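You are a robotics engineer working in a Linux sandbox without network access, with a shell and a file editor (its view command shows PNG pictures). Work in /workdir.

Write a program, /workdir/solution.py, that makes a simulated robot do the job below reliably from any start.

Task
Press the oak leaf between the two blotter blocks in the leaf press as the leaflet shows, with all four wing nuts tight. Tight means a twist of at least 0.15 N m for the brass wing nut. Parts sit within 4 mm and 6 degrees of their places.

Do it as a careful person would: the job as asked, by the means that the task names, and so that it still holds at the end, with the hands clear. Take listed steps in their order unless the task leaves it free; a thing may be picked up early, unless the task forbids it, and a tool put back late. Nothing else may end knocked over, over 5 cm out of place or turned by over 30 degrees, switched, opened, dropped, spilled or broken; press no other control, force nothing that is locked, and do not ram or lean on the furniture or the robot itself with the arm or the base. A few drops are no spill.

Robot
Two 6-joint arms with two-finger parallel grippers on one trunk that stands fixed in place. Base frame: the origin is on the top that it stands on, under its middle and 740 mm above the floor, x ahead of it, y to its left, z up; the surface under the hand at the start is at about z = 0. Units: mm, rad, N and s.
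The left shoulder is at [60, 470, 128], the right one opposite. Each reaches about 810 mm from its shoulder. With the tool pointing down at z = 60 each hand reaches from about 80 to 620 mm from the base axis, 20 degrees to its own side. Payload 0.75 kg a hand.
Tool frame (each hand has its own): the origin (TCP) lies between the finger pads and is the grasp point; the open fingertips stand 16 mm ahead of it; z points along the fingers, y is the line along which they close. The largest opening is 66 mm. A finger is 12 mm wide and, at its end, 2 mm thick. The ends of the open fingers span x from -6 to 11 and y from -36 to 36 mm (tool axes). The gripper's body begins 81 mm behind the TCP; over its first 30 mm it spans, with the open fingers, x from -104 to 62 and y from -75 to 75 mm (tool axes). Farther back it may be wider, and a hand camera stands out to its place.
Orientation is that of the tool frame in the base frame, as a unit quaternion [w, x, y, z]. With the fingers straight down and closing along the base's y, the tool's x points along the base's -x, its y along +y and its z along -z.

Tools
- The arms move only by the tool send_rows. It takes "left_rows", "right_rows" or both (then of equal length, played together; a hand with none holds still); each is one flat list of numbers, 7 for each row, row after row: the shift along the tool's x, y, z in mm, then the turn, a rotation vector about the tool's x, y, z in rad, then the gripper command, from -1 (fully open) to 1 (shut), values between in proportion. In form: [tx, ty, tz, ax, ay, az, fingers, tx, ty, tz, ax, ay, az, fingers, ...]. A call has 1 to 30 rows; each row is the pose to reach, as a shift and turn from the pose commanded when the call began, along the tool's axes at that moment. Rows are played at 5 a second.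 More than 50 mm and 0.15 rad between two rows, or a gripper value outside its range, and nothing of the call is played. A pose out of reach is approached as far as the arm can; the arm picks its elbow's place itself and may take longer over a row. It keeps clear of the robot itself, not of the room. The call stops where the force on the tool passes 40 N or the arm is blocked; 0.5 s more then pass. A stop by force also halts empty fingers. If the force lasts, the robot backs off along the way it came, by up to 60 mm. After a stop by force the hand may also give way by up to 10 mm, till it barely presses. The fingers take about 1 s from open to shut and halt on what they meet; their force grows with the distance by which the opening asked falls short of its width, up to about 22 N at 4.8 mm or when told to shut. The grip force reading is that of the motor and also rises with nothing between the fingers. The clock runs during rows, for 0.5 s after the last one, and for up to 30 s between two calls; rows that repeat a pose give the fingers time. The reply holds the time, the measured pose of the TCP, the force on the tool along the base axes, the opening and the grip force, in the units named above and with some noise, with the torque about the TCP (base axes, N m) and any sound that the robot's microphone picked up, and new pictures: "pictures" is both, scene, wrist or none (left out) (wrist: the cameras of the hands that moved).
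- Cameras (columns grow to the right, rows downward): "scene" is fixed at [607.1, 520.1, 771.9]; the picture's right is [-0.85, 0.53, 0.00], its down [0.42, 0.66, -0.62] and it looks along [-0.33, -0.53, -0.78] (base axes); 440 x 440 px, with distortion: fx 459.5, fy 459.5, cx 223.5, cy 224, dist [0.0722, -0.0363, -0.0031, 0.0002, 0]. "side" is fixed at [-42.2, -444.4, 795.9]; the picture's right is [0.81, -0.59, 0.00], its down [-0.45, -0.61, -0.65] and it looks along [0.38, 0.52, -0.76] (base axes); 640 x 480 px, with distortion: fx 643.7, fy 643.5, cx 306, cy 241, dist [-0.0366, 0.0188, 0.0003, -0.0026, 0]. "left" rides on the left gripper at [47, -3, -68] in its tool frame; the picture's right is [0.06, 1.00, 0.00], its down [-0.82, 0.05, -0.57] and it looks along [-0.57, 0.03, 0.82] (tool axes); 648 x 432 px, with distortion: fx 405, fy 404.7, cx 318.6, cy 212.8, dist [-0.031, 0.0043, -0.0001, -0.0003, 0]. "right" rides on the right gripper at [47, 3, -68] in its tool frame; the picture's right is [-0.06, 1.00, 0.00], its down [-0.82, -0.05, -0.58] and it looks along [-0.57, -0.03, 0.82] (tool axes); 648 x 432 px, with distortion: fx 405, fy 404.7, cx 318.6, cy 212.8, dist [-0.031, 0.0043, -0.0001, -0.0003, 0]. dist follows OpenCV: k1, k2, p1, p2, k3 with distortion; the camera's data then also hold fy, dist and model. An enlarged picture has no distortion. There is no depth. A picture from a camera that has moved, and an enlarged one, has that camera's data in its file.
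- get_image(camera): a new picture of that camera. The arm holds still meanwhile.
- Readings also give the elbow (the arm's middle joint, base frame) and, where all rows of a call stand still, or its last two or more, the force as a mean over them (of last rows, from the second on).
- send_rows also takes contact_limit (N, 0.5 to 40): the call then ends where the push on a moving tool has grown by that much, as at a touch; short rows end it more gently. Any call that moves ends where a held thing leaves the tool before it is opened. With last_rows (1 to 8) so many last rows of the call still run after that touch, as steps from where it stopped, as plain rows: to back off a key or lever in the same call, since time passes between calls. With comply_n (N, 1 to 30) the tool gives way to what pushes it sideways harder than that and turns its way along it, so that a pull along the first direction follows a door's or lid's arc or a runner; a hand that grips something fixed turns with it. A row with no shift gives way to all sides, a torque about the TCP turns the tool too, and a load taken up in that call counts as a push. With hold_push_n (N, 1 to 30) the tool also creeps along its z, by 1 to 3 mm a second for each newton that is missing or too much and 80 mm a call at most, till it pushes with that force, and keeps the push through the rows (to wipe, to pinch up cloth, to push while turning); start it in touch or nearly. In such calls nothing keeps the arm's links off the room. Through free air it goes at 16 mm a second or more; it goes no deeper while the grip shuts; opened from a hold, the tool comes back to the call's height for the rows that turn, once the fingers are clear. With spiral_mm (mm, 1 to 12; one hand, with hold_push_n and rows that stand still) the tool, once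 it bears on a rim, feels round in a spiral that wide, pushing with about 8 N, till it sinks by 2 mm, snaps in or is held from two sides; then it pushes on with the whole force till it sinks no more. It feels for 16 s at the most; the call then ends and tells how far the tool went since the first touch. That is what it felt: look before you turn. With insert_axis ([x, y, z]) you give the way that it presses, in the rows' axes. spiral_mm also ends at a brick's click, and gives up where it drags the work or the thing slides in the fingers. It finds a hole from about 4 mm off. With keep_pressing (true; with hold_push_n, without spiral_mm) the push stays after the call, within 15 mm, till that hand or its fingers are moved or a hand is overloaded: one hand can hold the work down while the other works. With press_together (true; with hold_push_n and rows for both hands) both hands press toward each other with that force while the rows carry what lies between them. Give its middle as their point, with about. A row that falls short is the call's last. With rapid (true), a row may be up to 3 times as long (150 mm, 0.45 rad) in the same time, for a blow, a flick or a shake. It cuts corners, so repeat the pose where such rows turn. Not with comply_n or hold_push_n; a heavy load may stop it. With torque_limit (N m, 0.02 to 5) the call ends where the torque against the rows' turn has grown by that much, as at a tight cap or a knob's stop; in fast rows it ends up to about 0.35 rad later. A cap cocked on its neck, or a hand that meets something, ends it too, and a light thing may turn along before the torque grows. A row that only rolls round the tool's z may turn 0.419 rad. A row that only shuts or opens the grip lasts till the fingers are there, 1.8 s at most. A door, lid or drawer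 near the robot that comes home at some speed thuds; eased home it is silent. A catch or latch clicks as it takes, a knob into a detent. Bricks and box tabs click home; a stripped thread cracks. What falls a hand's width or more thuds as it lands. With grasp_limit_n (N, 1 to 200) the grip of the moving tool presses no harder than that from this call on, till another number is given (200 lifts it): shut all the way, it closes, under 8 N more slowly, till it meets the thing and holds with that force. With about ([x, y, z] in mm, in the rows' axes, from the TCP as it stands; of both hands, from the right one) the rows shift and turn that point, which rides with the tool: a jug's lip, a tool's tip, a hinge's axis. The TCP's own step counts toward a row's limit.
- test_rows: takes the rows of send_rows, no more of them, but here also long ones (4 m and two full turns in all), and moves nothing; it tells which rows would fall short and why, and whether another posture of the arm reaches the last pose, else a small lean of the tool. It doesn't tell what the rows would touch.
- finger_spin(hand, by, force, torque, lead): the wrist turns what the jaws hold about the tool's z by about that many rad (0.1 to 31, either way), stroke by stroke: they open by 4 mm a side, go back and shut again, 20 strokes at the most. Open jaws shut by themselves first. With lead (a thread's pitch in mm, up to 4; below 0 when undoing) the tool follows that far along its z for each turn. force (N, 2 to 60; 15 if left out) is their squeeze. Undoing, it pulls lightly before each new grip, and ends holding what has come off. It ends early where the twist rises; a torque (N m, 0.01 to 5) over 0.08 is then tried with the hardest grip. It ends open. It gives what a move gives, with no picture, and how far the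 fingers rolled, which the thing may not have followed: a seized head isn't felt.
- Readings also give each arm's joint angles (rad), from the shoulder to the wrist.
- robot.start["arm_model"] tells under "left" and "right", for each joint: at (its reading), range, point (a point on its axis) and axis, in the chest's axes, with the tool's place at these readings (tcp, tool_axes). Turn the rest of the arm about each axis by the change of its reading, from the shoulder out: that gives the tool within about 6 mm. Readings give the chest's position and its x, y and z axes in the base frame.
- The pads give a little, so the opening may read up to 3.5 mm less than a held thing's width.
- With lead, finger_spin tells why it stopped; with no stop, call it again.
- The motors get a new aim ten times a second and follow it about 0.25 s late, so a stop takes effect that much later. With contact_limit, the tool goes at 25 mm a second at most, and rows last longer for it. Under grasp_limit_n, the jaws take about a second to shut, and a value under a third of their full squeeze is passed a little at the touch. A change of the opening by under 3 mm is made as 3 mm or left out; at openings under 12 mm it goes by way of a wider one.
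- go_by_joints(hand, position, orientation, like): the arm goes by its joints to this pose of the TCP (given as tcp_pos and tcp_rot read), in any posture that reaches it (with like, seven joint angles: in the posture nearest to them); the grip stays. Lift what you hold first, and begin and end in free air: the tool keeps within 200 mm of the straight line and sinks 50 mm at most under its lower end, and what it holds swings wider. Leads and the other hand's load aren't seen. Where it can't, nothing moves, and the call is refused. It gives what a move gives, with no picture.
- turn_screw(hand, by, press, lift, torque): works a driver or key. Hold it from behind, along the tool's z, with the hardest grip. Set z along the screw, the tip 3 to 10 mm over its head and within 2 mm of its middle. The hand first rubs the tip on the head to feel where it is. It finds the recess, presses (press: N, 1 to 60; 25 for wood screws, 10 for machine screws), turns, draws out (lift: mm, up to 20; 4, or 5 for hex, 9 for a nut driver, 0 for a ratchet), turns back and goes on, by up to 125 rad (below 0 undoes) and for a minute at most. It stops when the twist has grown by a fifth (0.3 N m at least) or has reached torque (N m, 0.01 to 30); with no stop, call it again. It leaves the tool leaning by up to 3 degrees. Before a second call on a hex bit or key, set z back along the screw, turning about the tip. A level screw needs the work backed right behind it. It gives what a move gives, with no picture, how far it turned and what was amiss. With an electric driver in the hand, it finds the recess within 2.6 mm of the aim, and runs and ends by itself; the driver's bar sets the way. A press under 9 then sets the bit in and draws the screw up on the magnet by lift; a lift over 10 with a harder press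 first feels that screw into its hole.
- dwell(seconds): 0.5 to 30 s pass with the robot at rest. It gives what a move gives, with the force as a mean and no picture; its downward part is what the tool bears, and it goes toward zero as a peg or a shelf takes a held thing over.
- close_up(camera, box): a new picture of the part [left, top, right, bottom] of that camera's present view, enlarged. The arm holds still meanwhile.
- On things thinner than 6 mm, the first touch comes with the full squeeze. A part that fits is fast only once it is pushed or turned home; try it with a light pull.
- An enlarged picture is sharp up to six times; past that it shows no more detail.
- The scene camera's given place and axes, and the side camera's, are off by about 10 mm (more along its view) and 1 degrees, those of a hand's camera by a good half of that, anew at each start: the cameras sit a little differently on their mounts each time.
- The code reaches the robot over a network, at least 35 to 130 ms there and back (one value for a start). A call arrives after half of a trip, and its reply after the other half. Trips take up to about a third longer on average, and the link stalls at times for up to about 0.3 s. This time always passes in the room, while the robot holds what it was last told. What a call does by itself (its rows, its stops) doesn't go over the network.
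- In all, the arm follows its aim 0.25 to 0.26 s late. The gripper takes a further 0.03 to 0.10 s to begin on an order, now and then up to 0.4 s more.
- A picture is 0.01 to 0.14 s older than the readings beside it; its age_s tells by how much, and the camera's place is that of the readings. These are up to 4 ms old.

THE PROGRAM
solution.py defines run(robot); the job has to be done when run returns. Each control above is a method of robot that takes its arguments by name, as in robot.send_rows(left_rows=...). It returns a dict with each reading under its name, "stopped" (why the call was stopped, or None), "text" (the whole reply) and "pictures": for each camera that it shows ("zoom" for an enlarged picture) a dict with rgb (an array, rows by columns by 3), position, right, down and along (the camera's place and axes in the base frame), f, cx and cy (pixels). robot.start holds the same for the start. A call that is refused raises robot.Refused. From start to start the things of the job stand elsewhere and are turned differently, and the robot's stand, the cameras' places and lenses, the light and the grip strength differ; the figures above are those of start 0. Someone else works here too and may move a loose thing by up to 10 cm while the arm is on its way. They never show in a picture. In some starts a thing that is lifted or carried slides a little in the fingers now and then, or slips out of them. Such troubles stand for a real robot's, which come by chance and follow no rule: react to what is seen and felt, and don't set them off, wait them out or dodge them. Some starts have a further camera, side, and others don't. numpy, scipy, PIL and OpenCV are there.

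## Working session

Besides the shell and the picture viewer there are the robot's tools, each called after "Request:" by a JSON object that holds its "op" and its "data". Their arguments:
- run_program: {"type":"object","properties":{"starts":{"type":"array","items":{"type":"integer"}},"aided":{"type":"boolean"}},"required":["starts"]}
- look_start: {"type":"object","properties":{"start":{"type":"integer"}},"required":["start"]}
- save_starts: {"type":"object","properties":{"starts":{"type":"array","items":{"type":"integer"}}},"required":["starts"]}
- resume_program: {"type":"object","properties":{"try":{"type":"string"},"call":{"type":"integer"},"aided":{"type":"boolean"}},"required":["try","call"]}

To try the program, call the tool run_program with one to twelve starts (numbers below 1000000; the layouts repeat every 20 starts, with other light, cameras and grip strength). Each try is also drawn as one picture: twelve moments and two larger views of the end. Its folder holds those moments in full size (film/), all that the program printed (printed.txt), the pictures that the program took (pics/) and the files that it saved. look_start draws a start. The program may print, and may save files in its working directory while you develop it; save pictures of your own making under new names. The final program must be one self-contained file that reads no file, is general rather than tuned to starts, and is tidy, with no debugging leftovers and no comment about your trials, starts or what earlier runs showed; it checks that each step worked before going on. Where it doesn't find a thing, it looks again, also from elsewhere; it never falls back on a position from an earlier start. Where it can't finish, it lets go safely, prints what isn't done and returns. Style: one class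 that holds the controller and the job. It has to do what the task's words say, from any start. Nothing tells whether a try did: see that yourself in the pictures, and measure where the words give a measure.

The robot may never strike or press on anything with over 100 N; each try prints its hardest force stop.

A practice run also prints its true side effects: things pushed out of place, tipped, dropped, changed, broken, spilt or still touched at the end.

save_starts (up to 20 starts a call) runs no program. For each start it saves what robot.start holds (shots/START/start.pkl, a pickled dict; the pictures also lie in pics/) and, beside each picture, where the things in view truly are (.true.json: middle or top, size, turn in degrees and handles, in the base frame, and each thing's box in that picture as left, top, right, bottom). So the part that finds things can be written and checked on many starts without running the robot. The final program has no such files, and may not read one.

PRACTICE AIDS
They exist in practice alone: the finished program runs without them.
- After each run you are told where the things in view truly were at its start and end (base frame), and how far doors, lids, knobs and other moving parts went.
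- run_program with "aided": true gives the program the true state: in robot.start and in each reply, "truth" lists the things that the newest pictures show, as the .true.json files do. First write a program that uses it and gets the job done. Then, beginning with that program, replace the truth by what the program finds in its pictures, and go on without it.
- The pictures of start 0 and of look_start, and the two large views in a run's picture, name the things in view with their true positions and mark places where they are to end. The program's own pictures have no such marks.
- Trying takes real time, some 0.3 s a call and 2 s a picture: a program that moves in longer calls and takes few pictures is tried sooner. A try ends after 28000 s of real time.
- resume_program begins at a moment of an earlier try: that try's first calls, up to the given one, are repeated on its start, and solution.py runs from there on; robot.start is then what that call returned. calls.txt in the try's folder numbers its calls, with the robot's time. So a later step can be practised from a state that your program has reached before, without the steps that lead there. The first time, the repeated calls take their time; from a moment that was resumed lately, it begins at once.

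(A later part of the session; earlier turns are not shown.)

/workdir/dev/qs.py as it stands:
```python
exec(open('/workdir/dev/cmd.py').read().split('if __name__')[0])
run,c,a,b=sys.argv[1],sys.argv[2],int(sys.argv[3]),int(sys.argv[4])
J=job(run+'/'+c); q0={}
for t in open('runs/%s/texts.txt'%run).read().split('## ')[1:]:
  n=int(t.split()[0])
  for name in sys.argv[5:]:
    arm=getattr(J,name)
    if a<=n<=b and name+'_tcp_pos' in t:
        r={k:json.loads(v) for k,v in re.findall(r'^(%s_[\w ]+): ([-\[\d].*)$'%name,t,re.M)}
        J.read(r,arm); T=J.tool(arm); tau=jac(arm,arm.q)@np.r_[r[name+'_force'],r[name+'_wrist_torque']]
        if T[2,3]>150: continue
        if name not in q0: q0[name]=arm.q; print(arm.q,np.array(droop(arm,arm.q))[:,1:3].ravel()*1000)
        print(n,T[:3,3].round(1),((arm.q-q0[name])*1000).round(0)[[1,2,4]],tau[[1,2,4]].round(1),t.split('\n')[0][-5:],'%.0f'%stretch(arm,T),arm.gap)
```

```bash
cd /workdir && python3 dev/qs.py 072_start157 c320 322 352 right left; awk '/call 320/{p=1} p&&n++<22' runs/072_start157/log.txt | cut -c1-110
```

```text
[ 0.91  0.85  0.53  0.02  1.72 -1.94] [-21.18  -8.5   17.35   7.  ]
322 [400.8 -22.9 136.2] [0. 0. 0.] [-1.5 -4.2 -4.4] [30]  597 45.6
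323 [400.5 -23.  116.6] [-12.  88. -67.] [-1.7 -5.5 -5.6]  [4]  592 45.6
324 [400.5 -23.1 117.2] [-12.  86. -65.] [-1.4 -5.2 -5.5]  [2]  592 48.6
326 [400.5 -23.1 117.6] [-14.  89. -67.] [-0.2 -2.5 -2.9]  [2]  592 48.6
327 [399.9 -24.1  94.9] [ -30.  194. -155.] [-2.  -5.9 -5.4]  [5]  584 48.6
328 [401.2 -23.7 100.7] [ -30.  175. -143.] [2.9 5.1 3.9]  [1]  586 48.6
329 [401.3 -23.5 100.2] [ -29.  175. -143.] [2.2 4.7 3.9]  [2]  586 48.6
330 [400.2 -25.1 100.1] [ -29.  177. -136.] [1.3 3.3 2.9]  [1]  586 48.6
331 [400.1 -25.4 101.3] [ -30.  173. -131.] [-0.3  1.3  1.6]  [2]  586 48.6
333 [399.8 -26.   91.1] [ -14.  179. -135.] [-1.5 -0.5  0.6]  [7]  586 48.6
334 [399.9 -25.9  84.7] [  -4.  181. -140.] [-1.5 -2.1 -1.4]  [2]  586 20.5
335 [399.2 -27.3  84.4] [  -4.  182. -133.] [-1.  -1.2 -0.7] [16]  585 20.7
336 [399.5 -26.3  83.8] [  -3.  182. -138.] [-2.1 -3.3 -2.4]  [1]  585 20.5
337 [399.3 -26.1  82.4] [  -3.  186. -143.] [-2.2 -3.7 -2.7]  [2]  585 47.7
338 [399.6 -26.1  84.6] [  -4.  181. -138.] [-0.1  0.1  0.1]  [8]  586 47.7
340 [400.5 -24.2  91.5] [ -17.  183. -148.] [ 3.6  1.5 -0.5]  [4]  585 47.7
341 [402.  -23.5  97.2] [ -15.  159. -133.] [2.4 5.1 4.3]  [1]  587 47.7
342 [402.  -23.5  97.2] [ -15.  159. -133.] [1.7 3.7 3.1]  [2]  587 47.7
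343 [399.4 -25.1  97.5] [ -12.  153. -113.] [3.  5.2 4.1]  [1]  588 47.7
344 [399.4 -25.1  97.4] [ -12.  154. -114.] [1.8 4.5 4.1]  [2]  588 47.7
345 [398.8 -26.3  86.6] [  -2.  170. -125.] [-2.1 -2.  -0.9]  [3]  586 47.7
346 [398.8 -26.8  85.7] [  -2.  173. -126.] [0.5 2.2 2.2]  [2]  586 20.5
347 [398.6 -25.8  85. ] [  10.  153. -112.] [2.3 4.3 3.5] [12]  588 21.1
348 [399.1 -25.3  85.1] [  11.  150. -113.] [-0.5  0.5  1. ]  [1]  588 21.1
349 [399.5 -25.5  84.7] [  15.  145. -109.] [2.1 4.5 3.9]  [2]  588 48.1
350 [398.6 -26.5  81.1] [  13.  160. -117.] [1.5 2.5 1.9]  [8]  587 48.1
352 [400.3 -24.3  95.1] [ -26.  188. -150.] [-1.3 -4.9 -4.7]  [4]  585 48.1
== run_down [3] call 320 t 554 real 682 cpu 96
  see 0.92 [ 0.32 -1.63 -0.2   1.2  -0.27  0.72] high 4.80 turned 5.18
  see 0.94 [ 0.09 -0.11 -0.02  0.12  0.29  0.38] high 4.78 turned 5.17
  excess 5.3 -> -4.9
  turn 4.32 20.7 None 0.03
  see 0.9 [-0.31  1.16  0.14 -0.79  0.6   4.81] high 4.23 turned 9.40
  centre [ -0.44   0.08 -10.86   1.03  -1.21  -4.95]
  excess 2.0 -> -8.8
  turn 3.23 21.1 None 0.02
  see 0.97 [ 0.43 -0.14  0.54  0.71 -0.98  3.4 ] high 4.26 turned 12.57
  centre [ -0.01  -0.7  -14.44   1.89  -1.79  -3.51]
  excess 5.9 -> -7.9
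  turn 3.20 20.1 None 0.01
  see 0.96 [ 0.15 -0.08 -0.43 -0.82  0.44  6.2 ] high 3.32 turned 15.66
  centre [ -0.41  -1.18 -10.14   1.63  -1.55  -6.38]
  excess 3.3 -> -7.1
  turn 3.26 20.1 None 0.03
  see 0.88 [ 0.11 -0.13  0.09  0.88 -0.46  6.73] high 2.89 turned 18.80
  centre [-0.14 -0.89 -8.95  1.72 -0.94 -6.93]
  excess 3.7 -> -4.6
  turn 3.26 20.1 None -0.01
  see 0.96 [ 0.06 -0.    0.12 -1.02  0.95  4.87] high 2.49 turned 21.97
```

```bash
cd /workdir && python3 dev/cmd.py 072_start157 right | cut -c1-52 | paste - - | head -24; grep -c "reach" runs/072_start157/texts.txt; grep -h -v -E "^(##|left_|right_|time|$)" runs/072_start157/texts.txt | sed 's/[0-9.]\+/N/g' | sort | uniq -c | sort -rn | head -20
```

```text
   32     4 1 [-0.  0. -0.  0.  3.  1.] [ 0.06  0.12	   47     4 0 [ 3. 15. -8.  6.  5.  6.] [ 0.3   0.56
   63     4 0 [ -4.  14. -11.   7.   6.   0.] [ 1.69	   86     4 1 [-3. -1.  4.  0.  2. -4.] [-0.09  0.19
   90     4 1 [-3. -1.  4.  0.  2. -4.] [-0.18  0.06	  120     4 1 [-4.  0.  4.  1.  2. -5.] [-0.13  0.25
  146     4 1 [-4.  0.  3.  1.  3. -6.] [-0.12  0.02	  150     4 1 [-4.  0.  3.  1.  3. -6.] [-0.04  0.06
  182     4 1 [-4.  0.  3.  1.  3. -6.] [ 0.02 -0.03	  208     4 1 [-4.  0.  3.  1.  3. -6.] [ 0.01 -0.09
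  233     4 1 [-4.  0.  3.  1.  3. -6.] [ 0.02  0.26	  279     4 0 [ -2. -15.   4.   8.   0.   4.] [-2.12
  283     4 0 [ -2.  10.  -2.  -0.   5. -10.] [ 0.97	  320     4 0 [-2.  4. 15.  1. -8. -1.] [-0.35  2.73
  473     4 0 [ 2. 12. -4.  3.  8. -4.] [-0.05  2.71	  507     4 0 [ -2. -17.   8.   2.  -3.  -2.] [-0.14
  625     4 0 [  3. -24.   3.   3.   1.  -0.] [-0.11	  665     4 0 [  1. -23.   3.   3.   3.  -3.] [-0.32
  747     4 0 [  1. -19.  -2.   3.   4.  -2.] [-0.18	  770     4 0 [ -1. -24.   4.   3.  -0.  -4.] [-0.14
  800     4 1 [-4.  1. -0.  0.  4. -5.] [ 0.03  0.2 	  878     4 1 [-4.  7. -1.  1.  4. -6.] [-0.01 -0.02
  919     4 1 [-4.  7. -1.  1.  4. -6.] [-0.03  0.08	  965     4 0 [  0. -18.  -4.   6.   6.  -8.] [-0.24
 1012     4 0 [  1. -25.  -0.   4.   3.  -3.] [ 0.16	 1056     4 0 [ 1.  5.  8.  3.  1. -1.] [-0.16  2.45
 1095     4 1 [ -3.  -5.  -1.  -1.   9. -12.] [-0.03	 1148  1143 0 [ -3.  -6. -20.   5.  13.  -3.] [-0.  
 1186  1143 0 [  1. -19.  -4.  -1.   5.  -1.] [ 0.4 	 1237  1232 0 [ -0.  20. -20.   1.  10.   1.] [-0.09
 1278  1232 1 [-4.  3.  3.  1. -3.  0.] [ 0.03  0.28	 1305  1232 0 [ -2. -16.  -4.  -1.  -3.   1.] [-0.04
 1348  1343 0 [  0. -12. -12.  -1.   7.  -1.] [-0.21	 1373  1368 0 [ -0.  26. -29.   1.  18.   2.] [ 0.13
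 1406  1368 1 [ 5. -1. -1.  0.  5.  7.] [-0.05 -0.19	 1432  1427 0 [ -1. -11. -15.   1.  13.  -3.] [-0.11
 1460  1427 0 [  2. -17.  -3.  -3.   3.   0.] [ 0.15	
0
    876 right joints allow a turn about the tool's z of: [N, -N]
    371 left joints allow a turn about the tool's z of: [N, -N]
    233 taken
      6 stopped in row N (right hand): the held thing left the tool; the commanded pose is now the measured one
      4 stopped in row N (left hand): the held thing left the tool; the commanded pose is now the measured one
```

```bash
cd /workdir && ls && wc -l p*.py && cat p5_control.py
```

```text
bak
dev
old
p1_geom.py
p2_vision.py
p3_models.py
p4_space.py
p5_control.py
p6_job.py
p7_nuts.py
pics
runs
shots
solution.py
start0
  168 p1_geom.py
  275 p2_vision.py
  188 p3_models.py
   24 p4_space.py
  316 p5_control.py
  422 p6_job.py
  448 p7_nuts.py
 1841 total


class LeafPress:
    """The controller of both arms and the job. A step that does not work raises a RuntimeError."""

    def __init__(self, robot):
        self.robot = robot
        self.arms = self.left, self.right = [make_arm(name, robot.start) for name in ("left", "right")]
        self.calibrated = False
        self.base = None  # the pose of the press base
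        self.parts = [make_blotter("lower blotter"), make_leaf(), make_blotter("upper blotter"), make_plate()]
        self.stack = []  # those of the flat parts that are in the press
        self.doubt = False  # whether something went wrong since the stack was last checked
        self.loose = []  # the nuts that were seen lying about
        self.fallen = []  # the places where nuts fell
        self.missed = []  # the tool's poses in the vain tries to pick up a nut
        self.mounted = {}  # for each stud with a nut, the nut's pose in the base's frame
        self.turned = [0.] * 4  # and how far that nut has been turned on
        self.rota, self.tight = [0, 2, 1, 3], set()  # the order of tightening, and the nuts that hold
        self.wall = 465.  # the leaflet's foot is beyond this x

    # ------------------------------------------------------------------------- controller

    def tool(self, arm):
        """The true pose of the tool."""
        return forward(arm, arm.q + arm.offset)

    def read(self, reply, arm):
        w, *xyz = reply[arm.name + "_tcp_rot"]
        T = pose(reply[arm.name + "_tcp_pos"], Rotation.from_quat([*xyz, w]).as_matrix())
        arm.q = inverse(arm, T, np.array(reply[arm.name + "_joint angles"])[JOINTS] * arm.sign)
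        arm.gap, arm.twist = reply[arm.name + "_finger_gap"], reply[arm.name + "_wrist_torque"][2]
        return reply

    def anchor(self, arm):
        """Command a known pose that keeps the arm where it is, for later rows to count from."""
        arm.command = arm.q + droop(arm, arm.q)[0]
        T = forward(arm, arm.command)
        *xyz, w = Rotation.from_matrix(T[:3, :3]).as_quat().tolist()
        self.read(self.robot.go_by_joints(hand=arm.name, position=T[:3, 3].tolist(), orientation=[w, *xyz],
                                          like=np.insert(arm.command * arm.sign, 2, 0).tolist()), arm)

    def play(self, arm, rows, **options):
        """Send rows of a shift, a turn and the fingers' opening, and tell why they stopped."""
        rows = np.array(rows, float)
        rows[:, 6] = np.clip((33 - rows[:, 6]) / 33.8, -1, 1)
        reply = self.robot.send_rows(**{arm.name + "_rows": rows.ravel().tolist()}, **options)
        self.read(reply, arm)
        return reply["stopped"] or ("out of reach" if "out of reach" in reply["text"] else None)

    def send(self, arm, commands, **options):
        """Send joint commands as rows, with more rows in between where a step is too long."""
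        chain = [arm.command]
        for command in commands:
            step = untwist(inv(forward(arm, chain[-1])) @ forward(arm, command))
            count = int(max(norm(step[:3]) / 46, norm(step[3:]) / .14)) + 1
            chain += list(np.linspace(chain[-1], command, count + 1)[1:])
        for first in range(1, len(chain), 30):
            origin, part = inv(forward(arm, arm.command)), chain[first:first + 30]
            stopped = self.play(arm, [[*untwist(origin @ forward(arm, command)), arm.opening]
                                      for command in part], **options)
            if stopped:
                raise RuntimeError(f"the {arm.name} arm was stopped: {stopped}")
            arm.command = part[-1]

    def move(self, arm, *goals, speed=1.):
        """Go along straight lines through these true poses, making up for the joints' friction."""
        held, slack = arm.q + arm.offset, arm.command - arm.q - droop(arm, arm.q)[0]
        commands = []
        for q in route(arm, held, goals, speed):
            middle, band = droop(arm, q)
            moving = abs(q - held) > 1.5e-3
            slack = np.where(moving, np.sign(q - held) * band, np.clip(slack, -band, band))
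            held = np.where(moving, q, held)
            commands.append(allowed(arm, q - arm.offset + middle + slack, .03))
        arm.parked = False
        self.send(arm, commands)

    def roll(self, arm, angle, step=.4, **options):
        """Turn the hand about its own axis, and tell whether it was stopped."""
        angles = np.linspace(0, angle, int(abs(angle) / step) + 2)[1:]
        stopped = self.play(arm, [[0, 0, 0, 0, 0, a, arm.opening] for a in angles], **options)
        arm.command = arm.command + angle * ROLL
        if stopped:
            self.anchor(arm)
        return stopped

    def lift(self, arm, height, speed=.5):
        self.move(arm, shift(z=height) @ self.tool(arm), speed=speed)

    def trim(self, arm, goal, tolerance):
        """Take out the last millimetres sideways with the wrist, whose joints stick least."""
        def miss(q):
            T = forward(arm, q + arm.offset)
            return np.r_[goal[:2, 3] - T[:2, 3], 60 * yaw_of(goal @ inv(T))]

        command = arm.q + droop(arm, arm.q)[0]
        for attempt in range(5):
            error = miss(arm.q)
            if attempt and norm(error) < tolerance:
                break
            J = np.transpose([error - miss(arm.q + d) for d in np.eye(6)[3:] * 1e-4]) / 1e-4
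            command = command + np.r_[0, 0, 0, np.linalg.solve(J.T @ J + 100 * np.eye(3), J.T @ error)]
            self.send(arm, [command])
            self.send(arm, [command] * 2)

    def approach(self, arm, goal, tolerance=.5):
        """Come down to a pose slowly and exactly."""
        if self.tool(arm)[2, 3] > goal[2, 3] + 22:
            self.move(arm, shift(z=14) @ goal)
        self.move(arm, goal, speed=.3)
        self.trim(arm, goal, tolerance)

    def dip(self, arm, depth, share=1.):
        """Go this much lower by the shoulder alone, allowing for this share of its friction."""
        middle, band = droop(arm, arm.q)
        slack = (share * band + middle + arm.q - arm.command)[1]
        way = SHOULDER * (max(slack, 0) + depth / norm((self.tool(arm)[:3, 3] - arm.shoulder)[:2]))
        self.send(arm, np.linspace(arm.command, arm.command + way, max(int(depth), 0) + 3)[1:])

    def settle(self, arm, goal):
        """Go on down if the tool has come to rest above a pose."""
        for _ in range(3):
            excess = (self.tool(arm) - goal)[2, 3]
            if excess > 1.8:
                self.dip(arm, min(excess, 5), .75)
                LOG("  excess %.1f -> %.1f" % (excess, (self.tool(arm) - goal)[2, 3]))

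    def sink(self, arm, goal, height, push):
        """Come down the last millimetres without straying sideways, and press on."""
        per_mm = SHOULDER / norm((goal[:3, 3] - arm.shoulder)[:2])
        self.approach(arm, forward(arm, inverse(arm, goal, arm.q) - height * per_mm), .4)
        LOG(" hover", untwist(inv(goal) @ self.tool(arm)) * [1, 1, 1, 57, 57, 57])
        self.dip(arm, (self.tool(arm) - goal)[2, 3] + push)
        LOG(" sunk", untwist(inv(goal) @ self.tool(arm)) * [1, 1, 1, 57, 57, 57])

    def set_gap(self, arm, opening, **options):
        arm.opening = opening
        self.send(arm, [arm.command] * 2, **options)

    # ------------------------------------------------------------------------- free space

    def top(self):
        """The pose of the uppermost face in the press."""
        return self.base @ shift(z=sum(part.thickness for part in self.stack))

    def closed(self):
        return any(part.model is plate_model for part in self.stack)

    def tip(self, stud):
        return apply(self.base, STUDS[stud] + [0, 0, STUD_HEIGHT])

    def posts(self):
        """The top and the radius of everything that sticks up."""
        nuts = [nut.T for nut in self.loose] + [self.base @ T for T in self.mounted.values()]
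        posts = [(self.tip(stud), STUD_RADIUS) for stud in range(4)]
        posts += [(T[:3, 3] + [0, 0, 11], 18) for T in nuts]
        return posts + [(apply(self.top(), [0, 0, KNOB_HEIGHT + 10]), 16)] * self.closed()

    def room(self, T, gap, floor=BOARD_TOP, load=np.zeros((0, 3))):
        """How far a hand at T and its load keep off the floor, the press, the leaflet and the pole."""
        points = np.vstack([hand_points(gap), load])
        x, y, z = apply(T, points).T
        if (x - .7 * z > self.wall).any() or (np.hypot(x + .25 * z - 10, y) < 58).any():
            return -np.inf
        distances = [z - floor]
        if self.base is not None:
            local = apply(inv(self.top()) @ T, points)
            distances.append(np.c_[abs(local[:, :2]) - [105, 55], local[:, 2]].max(1))
            distances += [np.maximum(np.hypot(x - top[0], y - top[1]) - radius, z - top[2]) - 2
                          for top, radius in self.posts()]
        return (np.min(distances, 0) - .05 * np.maximum(16 - points[:, 2], 0)).min()

    def travel(self, arm, goal):
        """Go to a pose, as low over the things on the way as is safe."""
        for other in self.arms:
            if other is not arm and not other.parked:
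                self.park(other)
        self.cross(arm, goal)

    def cross(self, arm, goal):
        here = self.tool(arm)
        load = apply(arm.load.held, arm.load.points) if arm.load else np.zeros((0, 3))
        for height in range(60, 200, 12):
            up, over = (shift(z=max(height - T[2, 3], 0)) @ T for T in (here, goal))
            if all(self.room(forward(arm, q), arm.gap, 36, load) > 11
                   for q in route(arm, inverse(arm, up, arm.q), [over], 1.5)):
                break
        self.move(arm, *[T for T, end in ((up, here), (over, goal)) if T[2, 3] > end[2, 3] + 2], goal)

    def park(self, arm):
        self.cross(arm, level(270, 340 * arm.side, 200, 0) @ DOWN)
        arm.parked = True

    # ---------------------------------------------------------------------------- looking

    def aim(self, view):
        """Put a view where the calibration says that its camera was."""
        view.tool = forward(view.arm, view.q + view.arm.offset)
        view.T = view.tool @ view.arm.camera
        return view

    def look(self, arm):
        """A view of the hand's camera, with the fingers masked."""
        view = make_view(self.robot.get_image(camera=arm.name)["pictures"][arm.name])
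        axes = (view.T @ inv(arm.mount))[:3, :3]  # given more finely than in the arm's readings
        arm.q = inverse(arm, pose(forward(arm, arm.q)[:3, 3], axes), arm.q)
        view.arm, view.q = arm, arm.q
        self.aim(view)
        return hide(view, *apply(view.tool, finger_solids(arm.gap)))

    def viewpoints(self, arm, point, distance):
        """The tool poses in reach from which the camera has this point in the middle of its view."""
        poses = []
        for yaw in np.arange(0, 2 * np.pi, np.pi / 12):
            for pitch in np.radians([-10, 0, 10, 20, 35]):
                T = level(*point, yaw) @ DOWN @ turn(y=pitch)
                T = T @ shift(*-apply(arm.camera, [0, 0, distance]))
                if stretch(arm, T) < 580 and strain(arm, T)[1] < np.inf and self.room(T, 66, 110) > 0:
                    poses.append(T)
        return poses

    def overlook(self, arm, point, distance, *views):
        """Look at a point as steeply from above as the arm can, from elsewhere than these views."""
        def cost(T):
            (q, awkward), camera = strain(arm, T), T @ arm.camera
            alike = sum(max(120 - norm(camera[:3, 3] - view.T[:3, 3]), 0) for view in views)
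            return 6 * camera[2, 2] + .5 * awkward + .15 * norm(q - arm.q) + .1 * alike

        poses = self.viewpoints(arm, point, distance)
        if poses:
            self.travel(arm, min(poses, key=cost))
        if arm.gap < 60:
            self.set_gap(arm, OPEN)
        return self.look(arm)

    # ------------------------------------------------------------------------ calibration

    def fit_fingers(self, arm):
        """Measure where the camera sits by how it sees its own fingers."""
        self.anchor(arm)
        self.set_gap(arm, OPEN)
        view = make_view(self.robot.get_image(camera=arm.name)["pictures"][arm.name])
        tool = forward(arm, arm.q)
        arm.mount = inv(tool) @ view.T
        found = best(fit([view], finger_model(arm.gap), tool, [10, 10, 12, .008, .008, .008],
                         (40, 30, 20, 12, 6, 4, 3), tool @ shift(*d))
                     for d in product((-10, 0, 10), (-8, 0, 8), (-16, -5, 5, 16)))
        if found.share < .75:
            raise RuntimeError(f"the {arm.name} camera does not see its fingers")
        arm.fingers_seen = inv(view.T) @ found.T, whitener(found, [.1, .1, .2, .002, .002, .002])
        arm.camera = inv(arm.fingers_seen[0])

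    def sight_base(self, view, guesses):
        """The view with the base's pose as its camera sees it, in a list that may be empty."""
        found = best(fit([view], base_model, guess, [15, 15, 15, .08, .08, .1], WIDE) for guess in guesses)
        if found is None or found.share < .63 or found.support < 110:
            return []
        if self.base is None:
            self.base = level(*found.T[:2, 3], BASE_TOP, yaw_of(found.T))
        return [(view, inv(view.T) @ found.T, whitener(found, [.3, .3, .4, .002, .002, .0015]))]

    def base_candidates(self, view):
        guesses = candidates(view, base_model, on_plane(view, view.K[:2, 2], BASE_TOP), 3)
        return guesses if self.base is None else [same_way(T, self.base) for T in guesses] + [self.base]

    def calibrate(self, sightings):
        """Fit the joints' offsets, the cameras' mounts and the base's pose to views of the base."""
        spread = np.r_[np.tile([.03, .008, .008, .05, .05, .05, 9, 9, 9, .01, .01, .01], 2), 50, 50, 1, 1]
        guess = level(*self.base[:2, 3], BASE_TOP, yaw_of(self.base))

        def residuals(x):
            for arm, values in zip(self.arms, x[:24].reshape(2, 12)):
                arm.offset, arm.camera = values[:6], arm.mount @ twist(values[6:])
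            self.base = guess @ level(*x[24:])
            return np.concatenate(
                [x / spread]
                + [arm.fingers_seen[1] @ untwist(arm.camera @ arm.fingers_seen[0]) for arm in self.arms]
                + [weights @ untwist(inv(self.base) @ self.aim(view).T @ seen)
                   for view, seen, weights in sightings])

        x = least_squares(residuals, np.zeros(len(spread)), x_scale=spread, max_nfev=8).x
        return residuals(least_squares(residuals, x, x_scale=spread, loss="soft_l1", f_scale=2,
                                       max_nfev=8).x)

    def survey(self):
        """Find the base and calibrate both arms on it."""
        self.base, sightings = None, []
        for arm in self.arms:
            self.fit_fingers(arm)
        for place in MIDDLE:
            if not sightings:
                view = self.overlook(self.left, (*place, BASE_TOP), 330)
                sightings = self.sight_base(view, self.base_candidates(view))
        if not sightings:
            raise RuntimeError("the press base was not found")
        views = [view]
        for arm in (self.right, self.left):
            poses = self.viewpoints(arm, self.base[:3, 3], 260)
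            if not poses:
                raise RuntimeError("the press base is out of reach")
            joints = np.array([strain(arm, T)[0] for T in poses]) * [1, 1, 1, 2, 2, 1]
            chosen = [np.argmin(abs(joints[:, 3]) + abs(joints[:, 5]))]
            while len(chosen) < 5:
                chosen.append(norm(joints[:, None] - joints[chosen], axis=2).min(1).argmax())
            for k in sorted(chosen, key=lambda k: joints[k, 5] * -np.sign(arm.q[5])):
                self.travel(arm, poses[k])
                views.append(self.look(arm))
                sightings += self.sight_base(views[-1], self.base_candidates(views[-1]))
        self.calibrate(sightings)
        sightings = sum((self.sight_base(self.aim(view), [self.base]) for view in views), [])
        misfit = np.sqrt(np.mean(self.calibrate(sightings)**2))
        LOG("misfit", misfit, len(sightings), show(self.base))
        if misfit > 1.5 or min(sum(view.arm is arm for view, _, _ in sightings) for arm in self.arms) < 4:
            raise RuntimeError("the views of the press base do not agree")
        self.calibrated, self.origin = True, self.base[:2, 3]
```

```bash
cd /workdir && cat p6_job.py
```

```text
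    # --------------------------------------------------------------------------- handling

    def over_press(self, points):
        return (abs(apply(inv(self.base), points)[..., :2]) < [105, 55]).all(-1)

    def floor(self, point):
        """The height of what lies under a point."""
        return self.top()[2, 3] if self.over_press(point) else BOARD_TOP

    def holds(self, arm, slack=0):
        """Whether the fingers are as far apart as their load is wide."""
        grip = arm.load.grip
        return max(0 if grip.rough else grip.width - 5.5 - slack, .8) < arm.gap < grip.width + 3

    def take(self, arm, part, grip):
        """Pick up a part, with the hand in front of it."""
        self.set_gap(arm, grip.opening)
        self.move(arm, part.T @ grip.T @ shift(z=-14))
        if grip.push:
            self.sink(arm, part.T @ grip.T, 6, grip.push)
        else:
            self.approach(arm, part.T @ grip.T, .7)
            self.settle(arm, part.T @ grip.T)
        LOG(" at", untwist(inv(part.T @ grip.T) @ self.tool(arm))[:3])
        self.set_gap(arm, SHUT, grasp_limit_n=part.squeeze)
        part.grip, part.held, arm.load = grip, inv(self.tool(arm)) @ part.T, part
        LOG(" gap", arm.gap, grip.width)
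        if not self.holds(arm):
            arm.load = None
            raise RuntimeError(f"the fingers missed the {part.name}")
        self.lift(arm, 22)

    def inspect(self, arm):
        """Measure how the load sits in the fingers, and return the view of all else."""
        view, part = self.look(arm), arm.load
        fits = []
        for deeper in (0, 4, 8):
            if not fits or best(fits).share < .65:
                guess = view.tool @ shift(z=-deeper) @ part.held
                fits += [fit([view], part.model, guess, [3, 3, 2, .06, .06, .06], WIDE, shift(x, y) @ guess)
                         for x, y in product((-3, 0, 3), repeat=2)]
        found = best(fits)
        LOG(" held", part.name, round(found.share, 2), untwist(inv(view.tool @ part.held) @ found.T) * [1, 1, 1, 57, 57, 57], arm.gap)
        if found.share < .35 or not self.holds(arm, 4):
            raise RuntimeError(f"the {part.name} has slipped")
        part.held = inv(view.tool) @ found.T
        return hide(view, apply(found.T, part.points))

    def release(self, arm, height, back=0):
        """Open the fingers a little, draw them back and take the hand up."""
        arm.load = None
        gap = arm.gap
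        for more in (4.5, 11):  # in two steps, as a light part may spring aside
            self.set_gap(arm, min(gap + more, OPEN), grasp_limit_n=200)
        if back:
            self.move(arm, self.tool(arm) @ shift(z=-back), speed=.3)
        self.lift(arm, 12, .3)
        self.lift(arm, height - 12, 1)

    def put_back(self, arm):
        """Put the load back where it was taken, unless it is a nut that sits on its stud."""
        part, T = arm.load, self.tool(arm)
        if not self.holds(arm, 8):
            way = (part.T - T)[:2, 3]  # the hand went on a little after it lost the part
            part.T = shift(*T[:2, 3] + way * 45 / max(norm(way), 45), BASE_TOP)
            self.fallen += [part.T[:3, 3]] * (part.model is nut_model)
        elif all(norm(T[:3, 3] - self.tip(stud)) > 32 for stud in self.mounted):
            self.lift(arm, max(130 - T[2, 3], 5))
            self.cross(arm, shift(z=25) @ part.T @ inv(part.held))
            with suppress(RuntimeError):
                self.approach(arm, shift(z=2) @ part.T @ inv(part.held), 1)
            self.anchor(arm)

    def withdraw(self):
        """Free the hands and take them away."""
        for arm in self.arms:
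            if not arm.parked:
                self.anchor(arm)
                if arm.load:
                    self.put_back(arm)
                self.release(arm, 40, 15)
                self.park(arm)

    def recover(self):
        """Free the hands, and look anew for what may have moved."""
        self.withdraw()
        self.loose = []
        if self.calibrated:
            with suppress(RuntimeError):  # a fallen part may cover it
                self.find_press(self.nearest(self.base[:3, 3]))

    # -------------------------------------------------------------------------- the press

    def fit_press(self, view, base):
        """Fit the press as it is now to a view, beginning with the base at this pose."""
        rise = inv(self.base) @ self.top()
        if self.closed():
            view = hide(view, *[apply(base @ T, NUT_POINTS) for T in self.mounted.values()])
            found = fit([view], plate_model, base @ rise, [5, 5, .2, .005, .005, .04], WIDE)
            found.T[2, 3] = self.top()[2, 3]
        else:
            view = hide(view, *[apply(base @ rise, box_points(74, 28, rise[2, 3]))] * bool(self.stack))
            found, rise = fit([view], base_model, base, [5, 5, 3, .01, .01, .04], WIDE), np.eye(4)
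        found.T = levelled(found.T) @ inv(rise)
        return found

    def refit_press(self, view, support=30):
        """Correct the press's pose by a view, and tell whether the view shows it well enough."""
        found = self.fit_press(view, self.base)
        LOG(" press", round(found.share, 2), round(found.support), untwist(inv(self.base) @ found.T)[[0, 1, 2, 5]] * [1, 1, 1, 57])
        shown = found.share > (.55 if self.closed() else .42) and found.support > support
        if shown:
            self.base = found.T
        return shown

    def find_press(self, arm):
        """Find the press again, which may have been moved."""
        model, z = (plate_model, self.top()[2, 3]) if self.closed() else (base_model, BASE_TOP)
        for place in [self.base[:2, 3]] + MIDDLE:
            view = self.overlook(arm, (*place, z), 270)
            fits = [self.fit_press(view, self.base)]
            if fits[0].share < .75:
                fits += [self.fit_press(view, shift(z=self.base[2, 3] - z) @ same_way(guess, self.base))
                         for guess in candidates(view, model, (*place, z), 4)]
            found = best(fits)
            moved = norm(found.T[:2, 3] - self.base[:2, 3])
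            LOG(" find press", round(found.share, 2), round(found.support), show(found.T))
            if found.share > (.6 if moved > 4 else .45) and found.support > 80:
                for part in self.stack:
                    part.T = found.T @ inv(self.base) @ part.T
                self.base, self.origin = found.T, found.T[:2, 3] if moved > 20 else self.origin
                return
        raise RuntimeError("the press was not found")

    # ------------------------------------------------------------------ finding flat parts

    def ranked(self, part, views, guesses, spread, share):
        """The fits to views that may be this part and not a thing like it, the likeliest first."""
        others = [self.base] + [other.T for other in self.parts
                                if other is not part and other.model is part.model and other.T is not None]
        near = (self.base if part.T is None else part.T)[:3, 3]
        whole = len(views) * sum(len(group[0]) for group in part.model(np.array([0, 0, 1e4])))
        reaches = (32,) * (len(views) > 1) + WIDE[1:]
        fits = [fit(views, part.model, guess, spread, reaches) for guess in guesses]
        fits = [found for found in fits if found.share > share and found.support > .65 * share * whole]
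        fits.sort(key=lambda found: norm(found.T[:3, 3] - near) / 1200 + .15 * tilt_of(found.T)
                  - found.support / whole)
        return [found for k, found in enumerate(fits)
                if not any(norm((rival.T - found.T)[:3, 3]) < 15 for rival in fits[:k] * (len(views) > 1))
                and not any((abs(untwist(inv(same_way(T, found.T)) @ found.T))
                             < [90, 12, 5.5, .2, .1, .2]).all() for T in others)]

    def find_level(self, part, view, place):
        """The pose of a flat part that lies level in a view, or None."""
        guesses = candidates(view, part.model, place, 4, part.period)
        fits = self.ranked(part, [view], guesses, [8, 8, 8, .04, .04, .08], .75)
        LOG("  level", ["%.2f %d %.3f" % (f.share, f.support, tilt_of(f.T)) for f in fits[:2]])
        return levelled(fits[0].T) if fits and tilt_of(fits[0].T) < .06 else None

    def find_slanted(self, part, views, place):
        """The pose of a flat part that lies anyhow in two views, or None."""
        spread, guesses = [20, 20, 20, .3, .3, .2], []
        for view in views:
            poses = candidates(view, part.model, place, 4, part.period)
            poses += slanted_candidates(view, part.model, place, part.period)
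            guesses += [found.T for found in self.ranked(part, [view], poses, spread, .35)[:8]]
        fits = self.ranked(part, views, guesses, spread, .65)
        LOG("  slanted", ["%.2f %d" % (f.share, f.support) for f in fits[:4]])
        if not fits:
            return None
        return levelled(fits[0].T) if tilt_of(fits[0].T) < .05 else fits[0].T

    def find_near(self, arm, part, place):
        """The pose of a flat part that shows around a place, or None."""
        view = self.overlook(arm, place, 300)
        T = None if self.doubt else self.find_level(part, view, place)
        if T is None:
            T = self.find_slanted(part, [view, self.overlook(arm, place, 300, view)], place)
        return T

    def find(self, arm, part):
        """Search for a flat part, first where it was last seen."""
        places = [(x, y * arm.side, part.rest) for x, y in SIDE]
        if part.T is not None:
            places = [part.T[:3, 3], self.top()[:3, 3]] + places
        for place in places:
            T = self.find_near(arm, part, place)
            if T is not None and norm(T[:3, 3] - place) > 70:  # look again with it in the middle
                T = self.find_near(arm, part, T[:3, 3])
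            if T is not None:
                part.T, part.home = T, levelled(T) if part.home is None else part.home
                LOG(part.name, show(T))
                return
        raise RuntimeError(f"the {part.name} was not found")

    def arm_by(self, part):
        """The arm on whose side a flat part is laid out."""
        return self.right if part.model is plate_model else self.left

    def take_stock(self):
        """See where the flat parts lie. The leaflet stands beyond them."""
        for part in self.parts:
            self.find(self.arm_by(part), part)
            self.wall = max(self.wall, min(part.T[0, 3] + 65, 510))
        self.doubt = False

    # ---------------------------------------------------------------- handling flat parts

    def edge_grips(self, part, handles):
        """The grips across a flat part at these handles, each with how bad it is."""
        for x, z, width in handles:
            ends = apply(part.T, [(x, width / 2, z), (x, -width / 2, z)])
            depth = np.clip(min(end[2] - self.floor(end) for end in ends) + 1, 2, part.depth)
            push = 3 * (part.model is leaf_model and depth < part.depth)
            for yaw in np.arange(0, 2 * np.pi, np.pi / 12 if part.model is plate_model else np.pi):
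                for lean in np.radians([0, 10, -10, 20, -20, 30, -30, 38]):
                    aside = 4 - 3.5 * np.sign(lean * push)  # on the ground only the lower corner grips
                    yield (make_grip(grasp((x, 0, z), yaw, lean, depth, aside), width, push),
                           8 * abs(lean) + abs(np.sin(yaw)) + abs(x) / 15)

    def face_grips(self, part):
        """The grips on both faces of a flat part, over one of its long edges, each with how bad it is."""
        for (x, _, width), side in product(part.handles, (1, -1)):
            edge = shift(x, side * width / 2, -part.thickness / 2) @ turn(x=-side * np.pi / 2)
            for yaw, lean in product((0, np.pi), np.radians([0, 20, -20])):
                yield (make_grip(edge @ grasp((0, 0, 0), yaw, lean, 11), part.thickness, side=side),
                       2 + 4 * abs(lean) + abs(x) / 15)

    def plan_carry(self, arm, part):
        """The best grip and the best way round for a part on the stack, if it can go there at once."""
        plans = []
        for grip, bad in self.edge_grips(part, part.handles[:1]):
            for place in (shift(z=part.thickness), level(0, 0, part.thickness, np.pi)):
                poses = [shift(z=z) @ T @ grip.T for T in (part.T, self.top() @ place) for z in (7, 40)]
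                cost = bad + sum(strain(arm, T)[1] for T in poses)
                if cost < np.inf and all(self.room(T, 66, 0) > -3 for T in poses):
                    plans.append((cost, grip, place))
        return min(plans, key=lambda plan: plan[0])[1:] if plans else None

    def plan_rescue(self, arm, part):
        """The best grip for a part that lies badly and the pose in which to let it go, if there is one."""
        plans, half, floor = [], part.points[:, 1].max(), min(BOARD_TOP, part.T[2, 3] - part.thickness)
        on_blotter = part.model is leaf_model and self.floor(part.T[:3, 3]) > BASE_TOP + 5
        grips = list(self.edge_grips(part, part.handles))
        for grip, bad in grips + list(self.face_grips(part)) * (part.model is not plate_model):
            poses = [part.T @ grip.T @ shift(z=-back) for back in (0, 10, 25, 45)]
            bad += sum(strain(arm, T)[1] for T in poses[::3]) + 4 * (np.pi - tilt_of(poses[0]))**2
            bad += 6 * tries(part, grip.T[:3, 3])
            bad += 9 * (on_blotter and grip.opening > 56)  # the fingers would close on the blotter
            if bad == np.inf:
                continue
            room = min(self.room(T, grip.opening, floor) for T in poses)
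            bad += min(room + 1, 0)**2 / 3
            for way in [np.eye(4), FLIP] * int(room > -4.5):
                goal = part.home @ way
                if grip.side:  # slanted, so that it falls flat on the stack
                    goal = (self.top() @ way @ shift(y=-grip.side * half) @ turn(x=grip.side * .65)
                            @ shift(0, grip.side * half, part.thickness))
                cost = bad + strain(arm, goal @ grip.T)[1]
                if cost < np.inf and self.room(shift(z=5) @ goal @ grip.T, grip.opening) > 0:
                    plans.append((cost, grip, goal))
        LOG(" rescue", ["%.1f %d %d" % (p[0], p[1].side, p[1].T[0, 3]) for p in sorted(plans, key=lambda plan: plan[0])[:12:2]])
        return min(plans, key=lambda plan: plan[0])[1:] if plans else None

    def nudge(self, arm, part):
        """Push a part away from the press by its edge, with the fingers shut."""
        x, y, _ = apply(inv(self.base), part.T[:3, 3])
        outward, plans = self.base[:2, :2] @ [x if abs(x) > 105 else .7 * x, y], []
        for point, tangent in part.model(np.array([0, 0, 1e4]))[0][0].reshape(-1, 2, 3):
            way = np.cross([0, 0, 1], part.T[:3, :3] @ tangent)
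            tips = apply(part.T, point * [1, 1, 0] - [0, 0, 4 + part.thickness / 3]) - 7 * way
            bad = abs(point @ tangent) / 15 - 9 * way[:2] @ outward / norm(outward) + 2 * tries(part, point)
            for yaw, lean in product((np.pi / 2, -np.pi / 2), (0, .35)):
                T = grasp(tips, np.arctan2(way[1], way[0]) + yaw, lean, 0, 4)
                ends = [T, shift(*(36 + 3 * part.thickness) * way) @ T]
                cost = bad + 6 * lean + sum(strain(arm, end)[1] for end in ends)
                if cost < np.inf and all(self.room(shift(z=4) @ end, 0, -9) > 0 for end in ends):
                    plans.append((cost, point, *ends))
        if not plans:
            raise RuntimeError(f"the {part.name} lies out of reach")
        _, point, begin, end = min(plans, key=lambda plan: plan[0])
        part.tried.append(point)
        self.travel(arm, shift(z=50) @ begin)
        self.set_gap(arm, SHUT, grasp_limit_n=200)
        self.approach(arm, shift(z=6) @ begin, 1)
        self.move(arm, begin, end, speed=.25)
        LOG(" nudged", (inv(part.T) @ begin)[:3, 3], (end - begin)[:3, 3], (self.tool(arm) - end)[:3, 3])
        self.lift(arm, 50)

    def fetch(self, arm, part, grip):
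        """Pick up a flat part, after a close look unless that would show it edge on."""
        part.tried.append(grip.T[:3, 3])
        self.travel(arm, part.T @ grip.T @ shift(z=-45))
        if not grip.side:
            found = fit([self.look(arm)], part.model, part.T, [5, 5, 2, .015, .015, .05], WIDE)
            LOG(" refit", round(found.share, 2), round(found.support), untwist(inv(part.T) @ found.T) * [1, 1, 1, 57, 57, 57])
            if found.share < (.6 if len(part.tried) < 3 else .4):
                raise RuntimeError(f"the {part.name} has moved")
            part.T = levelled(found.T) if tilt_of(part.T) < .01 else found.T
        self.take(arm, part, grip)
        part.tried = []

    def rescue(self, arm, part):
        """Take a part that has fallen or sits badly to where it can be gripped well."""
        plan = self.plan_rescue(arm, part)
        if plan is None or (len(part.tried) % 4 == 3 and not self.over_press(part.T[:3, 3])):
            return self.nudge(arm, part)
        grip, goal = plan
        self.fetch(arm, part, grip)
        part.T = goal
        self.lift(arm, 30)
        self.travel(arm, shift(z=30) @ goal @ inv(part.held))
        if not grip.side:
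            with suppress(RuntimeError):  # as a part that hangs aslant has to be put down, too
                self.inspect(arm)
        self.approach(arm, shift(z=2) @ goal @ inv(part.held), 1)
        self.release(arm, 40, 25 * abs(grip.side))

    def check(self, arm, part):
        """Look at a part that was put down, and add it to the stack if it sits well."""
        self.set_gap(arm, OPEN)
        view = self.look(arm)
        found = best(fit([view], part.model, part.T, [4, 4, 3, .01, .01, .05], reaches, part.T @ shift(y=y))
                     for y in (0, -4, 4) for reaches in (WIDE, WIDE[3:]))
        if not self.refit_press(hide(view, apply(found.T, part.points))):
            raise RuntimeError("the press is not where it was")
        error = untwist(inv(self.top() @ part.place) @ found.T)
        LOG(" check", round(found.share, 2), error[[0, 1, 2, 5]] * [1, 1, 1, 57])
        if found.share < .7 or norm(error[:2]) > min(1.9 + .6 * part.misses, 3.5) or abs(error[5]) > .07:
            part.misses += 1
            raise RuntimeError(f"the {part.name} does not sit in its place")
        self.stack.append(part)

    def review(self, arm):
        """Make sure that the uppermost part in the press still sits well."""
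        if self.stack:
            self.find_press(arm)
            self.stack[-1].misses += 1
            self.check(arm, self.stack.pop())
        self.doubt = False

    def lay(self, arm, part):
        """Lay the blotter or leaf in the hand on the stack."""
        over = shift(z=self.tip(0)[2] + 16 - self.top()[2, 3]) @ self.top() @ part.place @ inv(part.held)
        aside = self.base[:2, 1] * np.sign(self.base[:2, 1] @ (arm.shoulder - self.base[:3, 3])[:2])
        self.travel(arm, shift(*55 * aside) @ over)
        found = self.fit_press(self.inspect(arm), self.base)
        LOG(" aside", round(found.share, 2), round(found.support), untwist(inv(self.base) @ found.T)[[0, 1, 5]] * [1, 1, 57])
        if found.share < .4 or norm(found.T[:3, 3] - self.base[:3, 3]) > 8:
            raise RuntimeError("the press is not where it was")
        self.move(arm, over, shift(z=13) @ self.top() @ part.place @ inv(part.held), speed=.7)
        if not self.refit_press(self.inspect(arm), 12):
            raise RuntimeError("the press is not where it was")
        lowest = apply(inv(part.held), np.vstack(finger_solids(arm.gap)))[:, 2].min()
        goal = shift(z=2 + max(-lowest - part.thickness, 0)) @ self.top() @ part.place
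        self.approach(arm, goal @ inv(part.held))
        LOG(" put", untwist(inv(goal) @ self.tool(arm) @ part.held) * [1, 1, 1, 57, 57, 57])
        part.T = self.top() @ part.place
        self.release(arm, 55)
        self.check(arm, part)

    def close(self, arm, plate):
        """Lower the top plate in the hand over the studs."""
        def height():
            return (self.tool(arm) @ plate.held - seat)[2, 3]

        seat, studs = self.top() @ plate.place, self.tip(0)[2] - self.top()[2, 3]
        self.travel(arm, shift(z=studs + 16) @ seat @ inv(plate.held))
        self.inspect(arm)
        self.sink(arm, shift(z=studs) @ seat @ inv(plate.held), 8, 10)
        LOG(" in", untwist(inv(seat) @ self.tool(arm) @ plate.held) * [1, 1, 1, 57, 57, 57])
        if height() < studs - 5.5:
            self.move(arm, shift(z=1.5) @ seat @ inv(plate.held), speed=.15)
        LOG(" seat", untwist(inv(seat) @ self.tool(arm) @ plate.held) * [1, 1, 1, 57, 57, 57])
        if 7 < height() < studs + 4:  # it rests on the studs, so feel round for them
            self.anchor(arm)
            self.play(arm, [[0, 0, 0, 0, 0, 0, SHUT]] * 3, hold_push_n=3, spiral_mm=6,
                      insert_axis=(-self.tool(arm)[2, :3]).tolist())
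            self.anchor(arm)
            LOG(" felt", untwist(inv(seat) @ self.tool(arm) @ plate.held) * [1, 1, 1, 57, 57, 57])
        if height() > 7:
            raise RuntimeError("the top plate did not go over the studs")
        plate.T = seat
        self.release(arm, 50)
        found = fit([self.overlook(arm, seat[:3, 3], 250)], plate_model, seat, [4, 4, 4, .04, .04, .04], WIDE)
        LOG(" plate", round(found.share, 2), untwist(inv(seat) @ found.T) * [1, 1, 1, 57, 57, 57])
        if found.share < .55 or not self.accept_plate(plate, found.T):
            raise RuntimeError("the top plate does not lie flat on the blotter")

    def accept_plate(self, plate, T):
        """Add the top plate to the stack if it lies flat on it at this pose, and tell whether it does."""
        T, height = same_way(T, self.base), BASE_TOP + sum(part.thickness for part in self.parts)
        error = untwist(inv(level(*self.base[:2, 3], height, yaw_of(self.base))) @ T)
        if (abs(error) < [12, 12, 4, .06, .06, .1]).all():
            self.stack.append(plate)
            self.base = level(*T[:2, 3], BASE_TOP, yaw_of(T))
        return self.closed()

    def add_part(self, part):
        """Take the next flat part a step further on its way into the press."""
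        arm = self.arm_by(part)
        if arm is self.right and not self.doubt:
            self.find_press(arm)
        self.find(arm, part)
        if arm is self.right and self.accept_plate(part, part.T):
            return
        plan = self.plan_carry(arm, part)
        at_home = norm((part.T - part.home)[:2, 3]) <= 12
        on_press = self.over_press(apply(part.T, part.points)).any() and not at_home
        if plan is None or on_press or tilt_of(part.T) > .5 or len(part.tried) > 1:
            self.doubt = True
            self.rescue(arm, part)
        elif self.doubt:
            self.review(arm)
        else:
            grip, part.place = plan
            if arm is self.right:  # the plate will hide the studs, so measure them now, in the same posture
                self.travel(arm, shift(z=70) @ self.top() @ part.place @ grip.T)
                self.refit_press(self.look(arm))
            self.fetch(arm, part, grip)
            (self.close if arm is self.right else self.lay)(arm, part)
```

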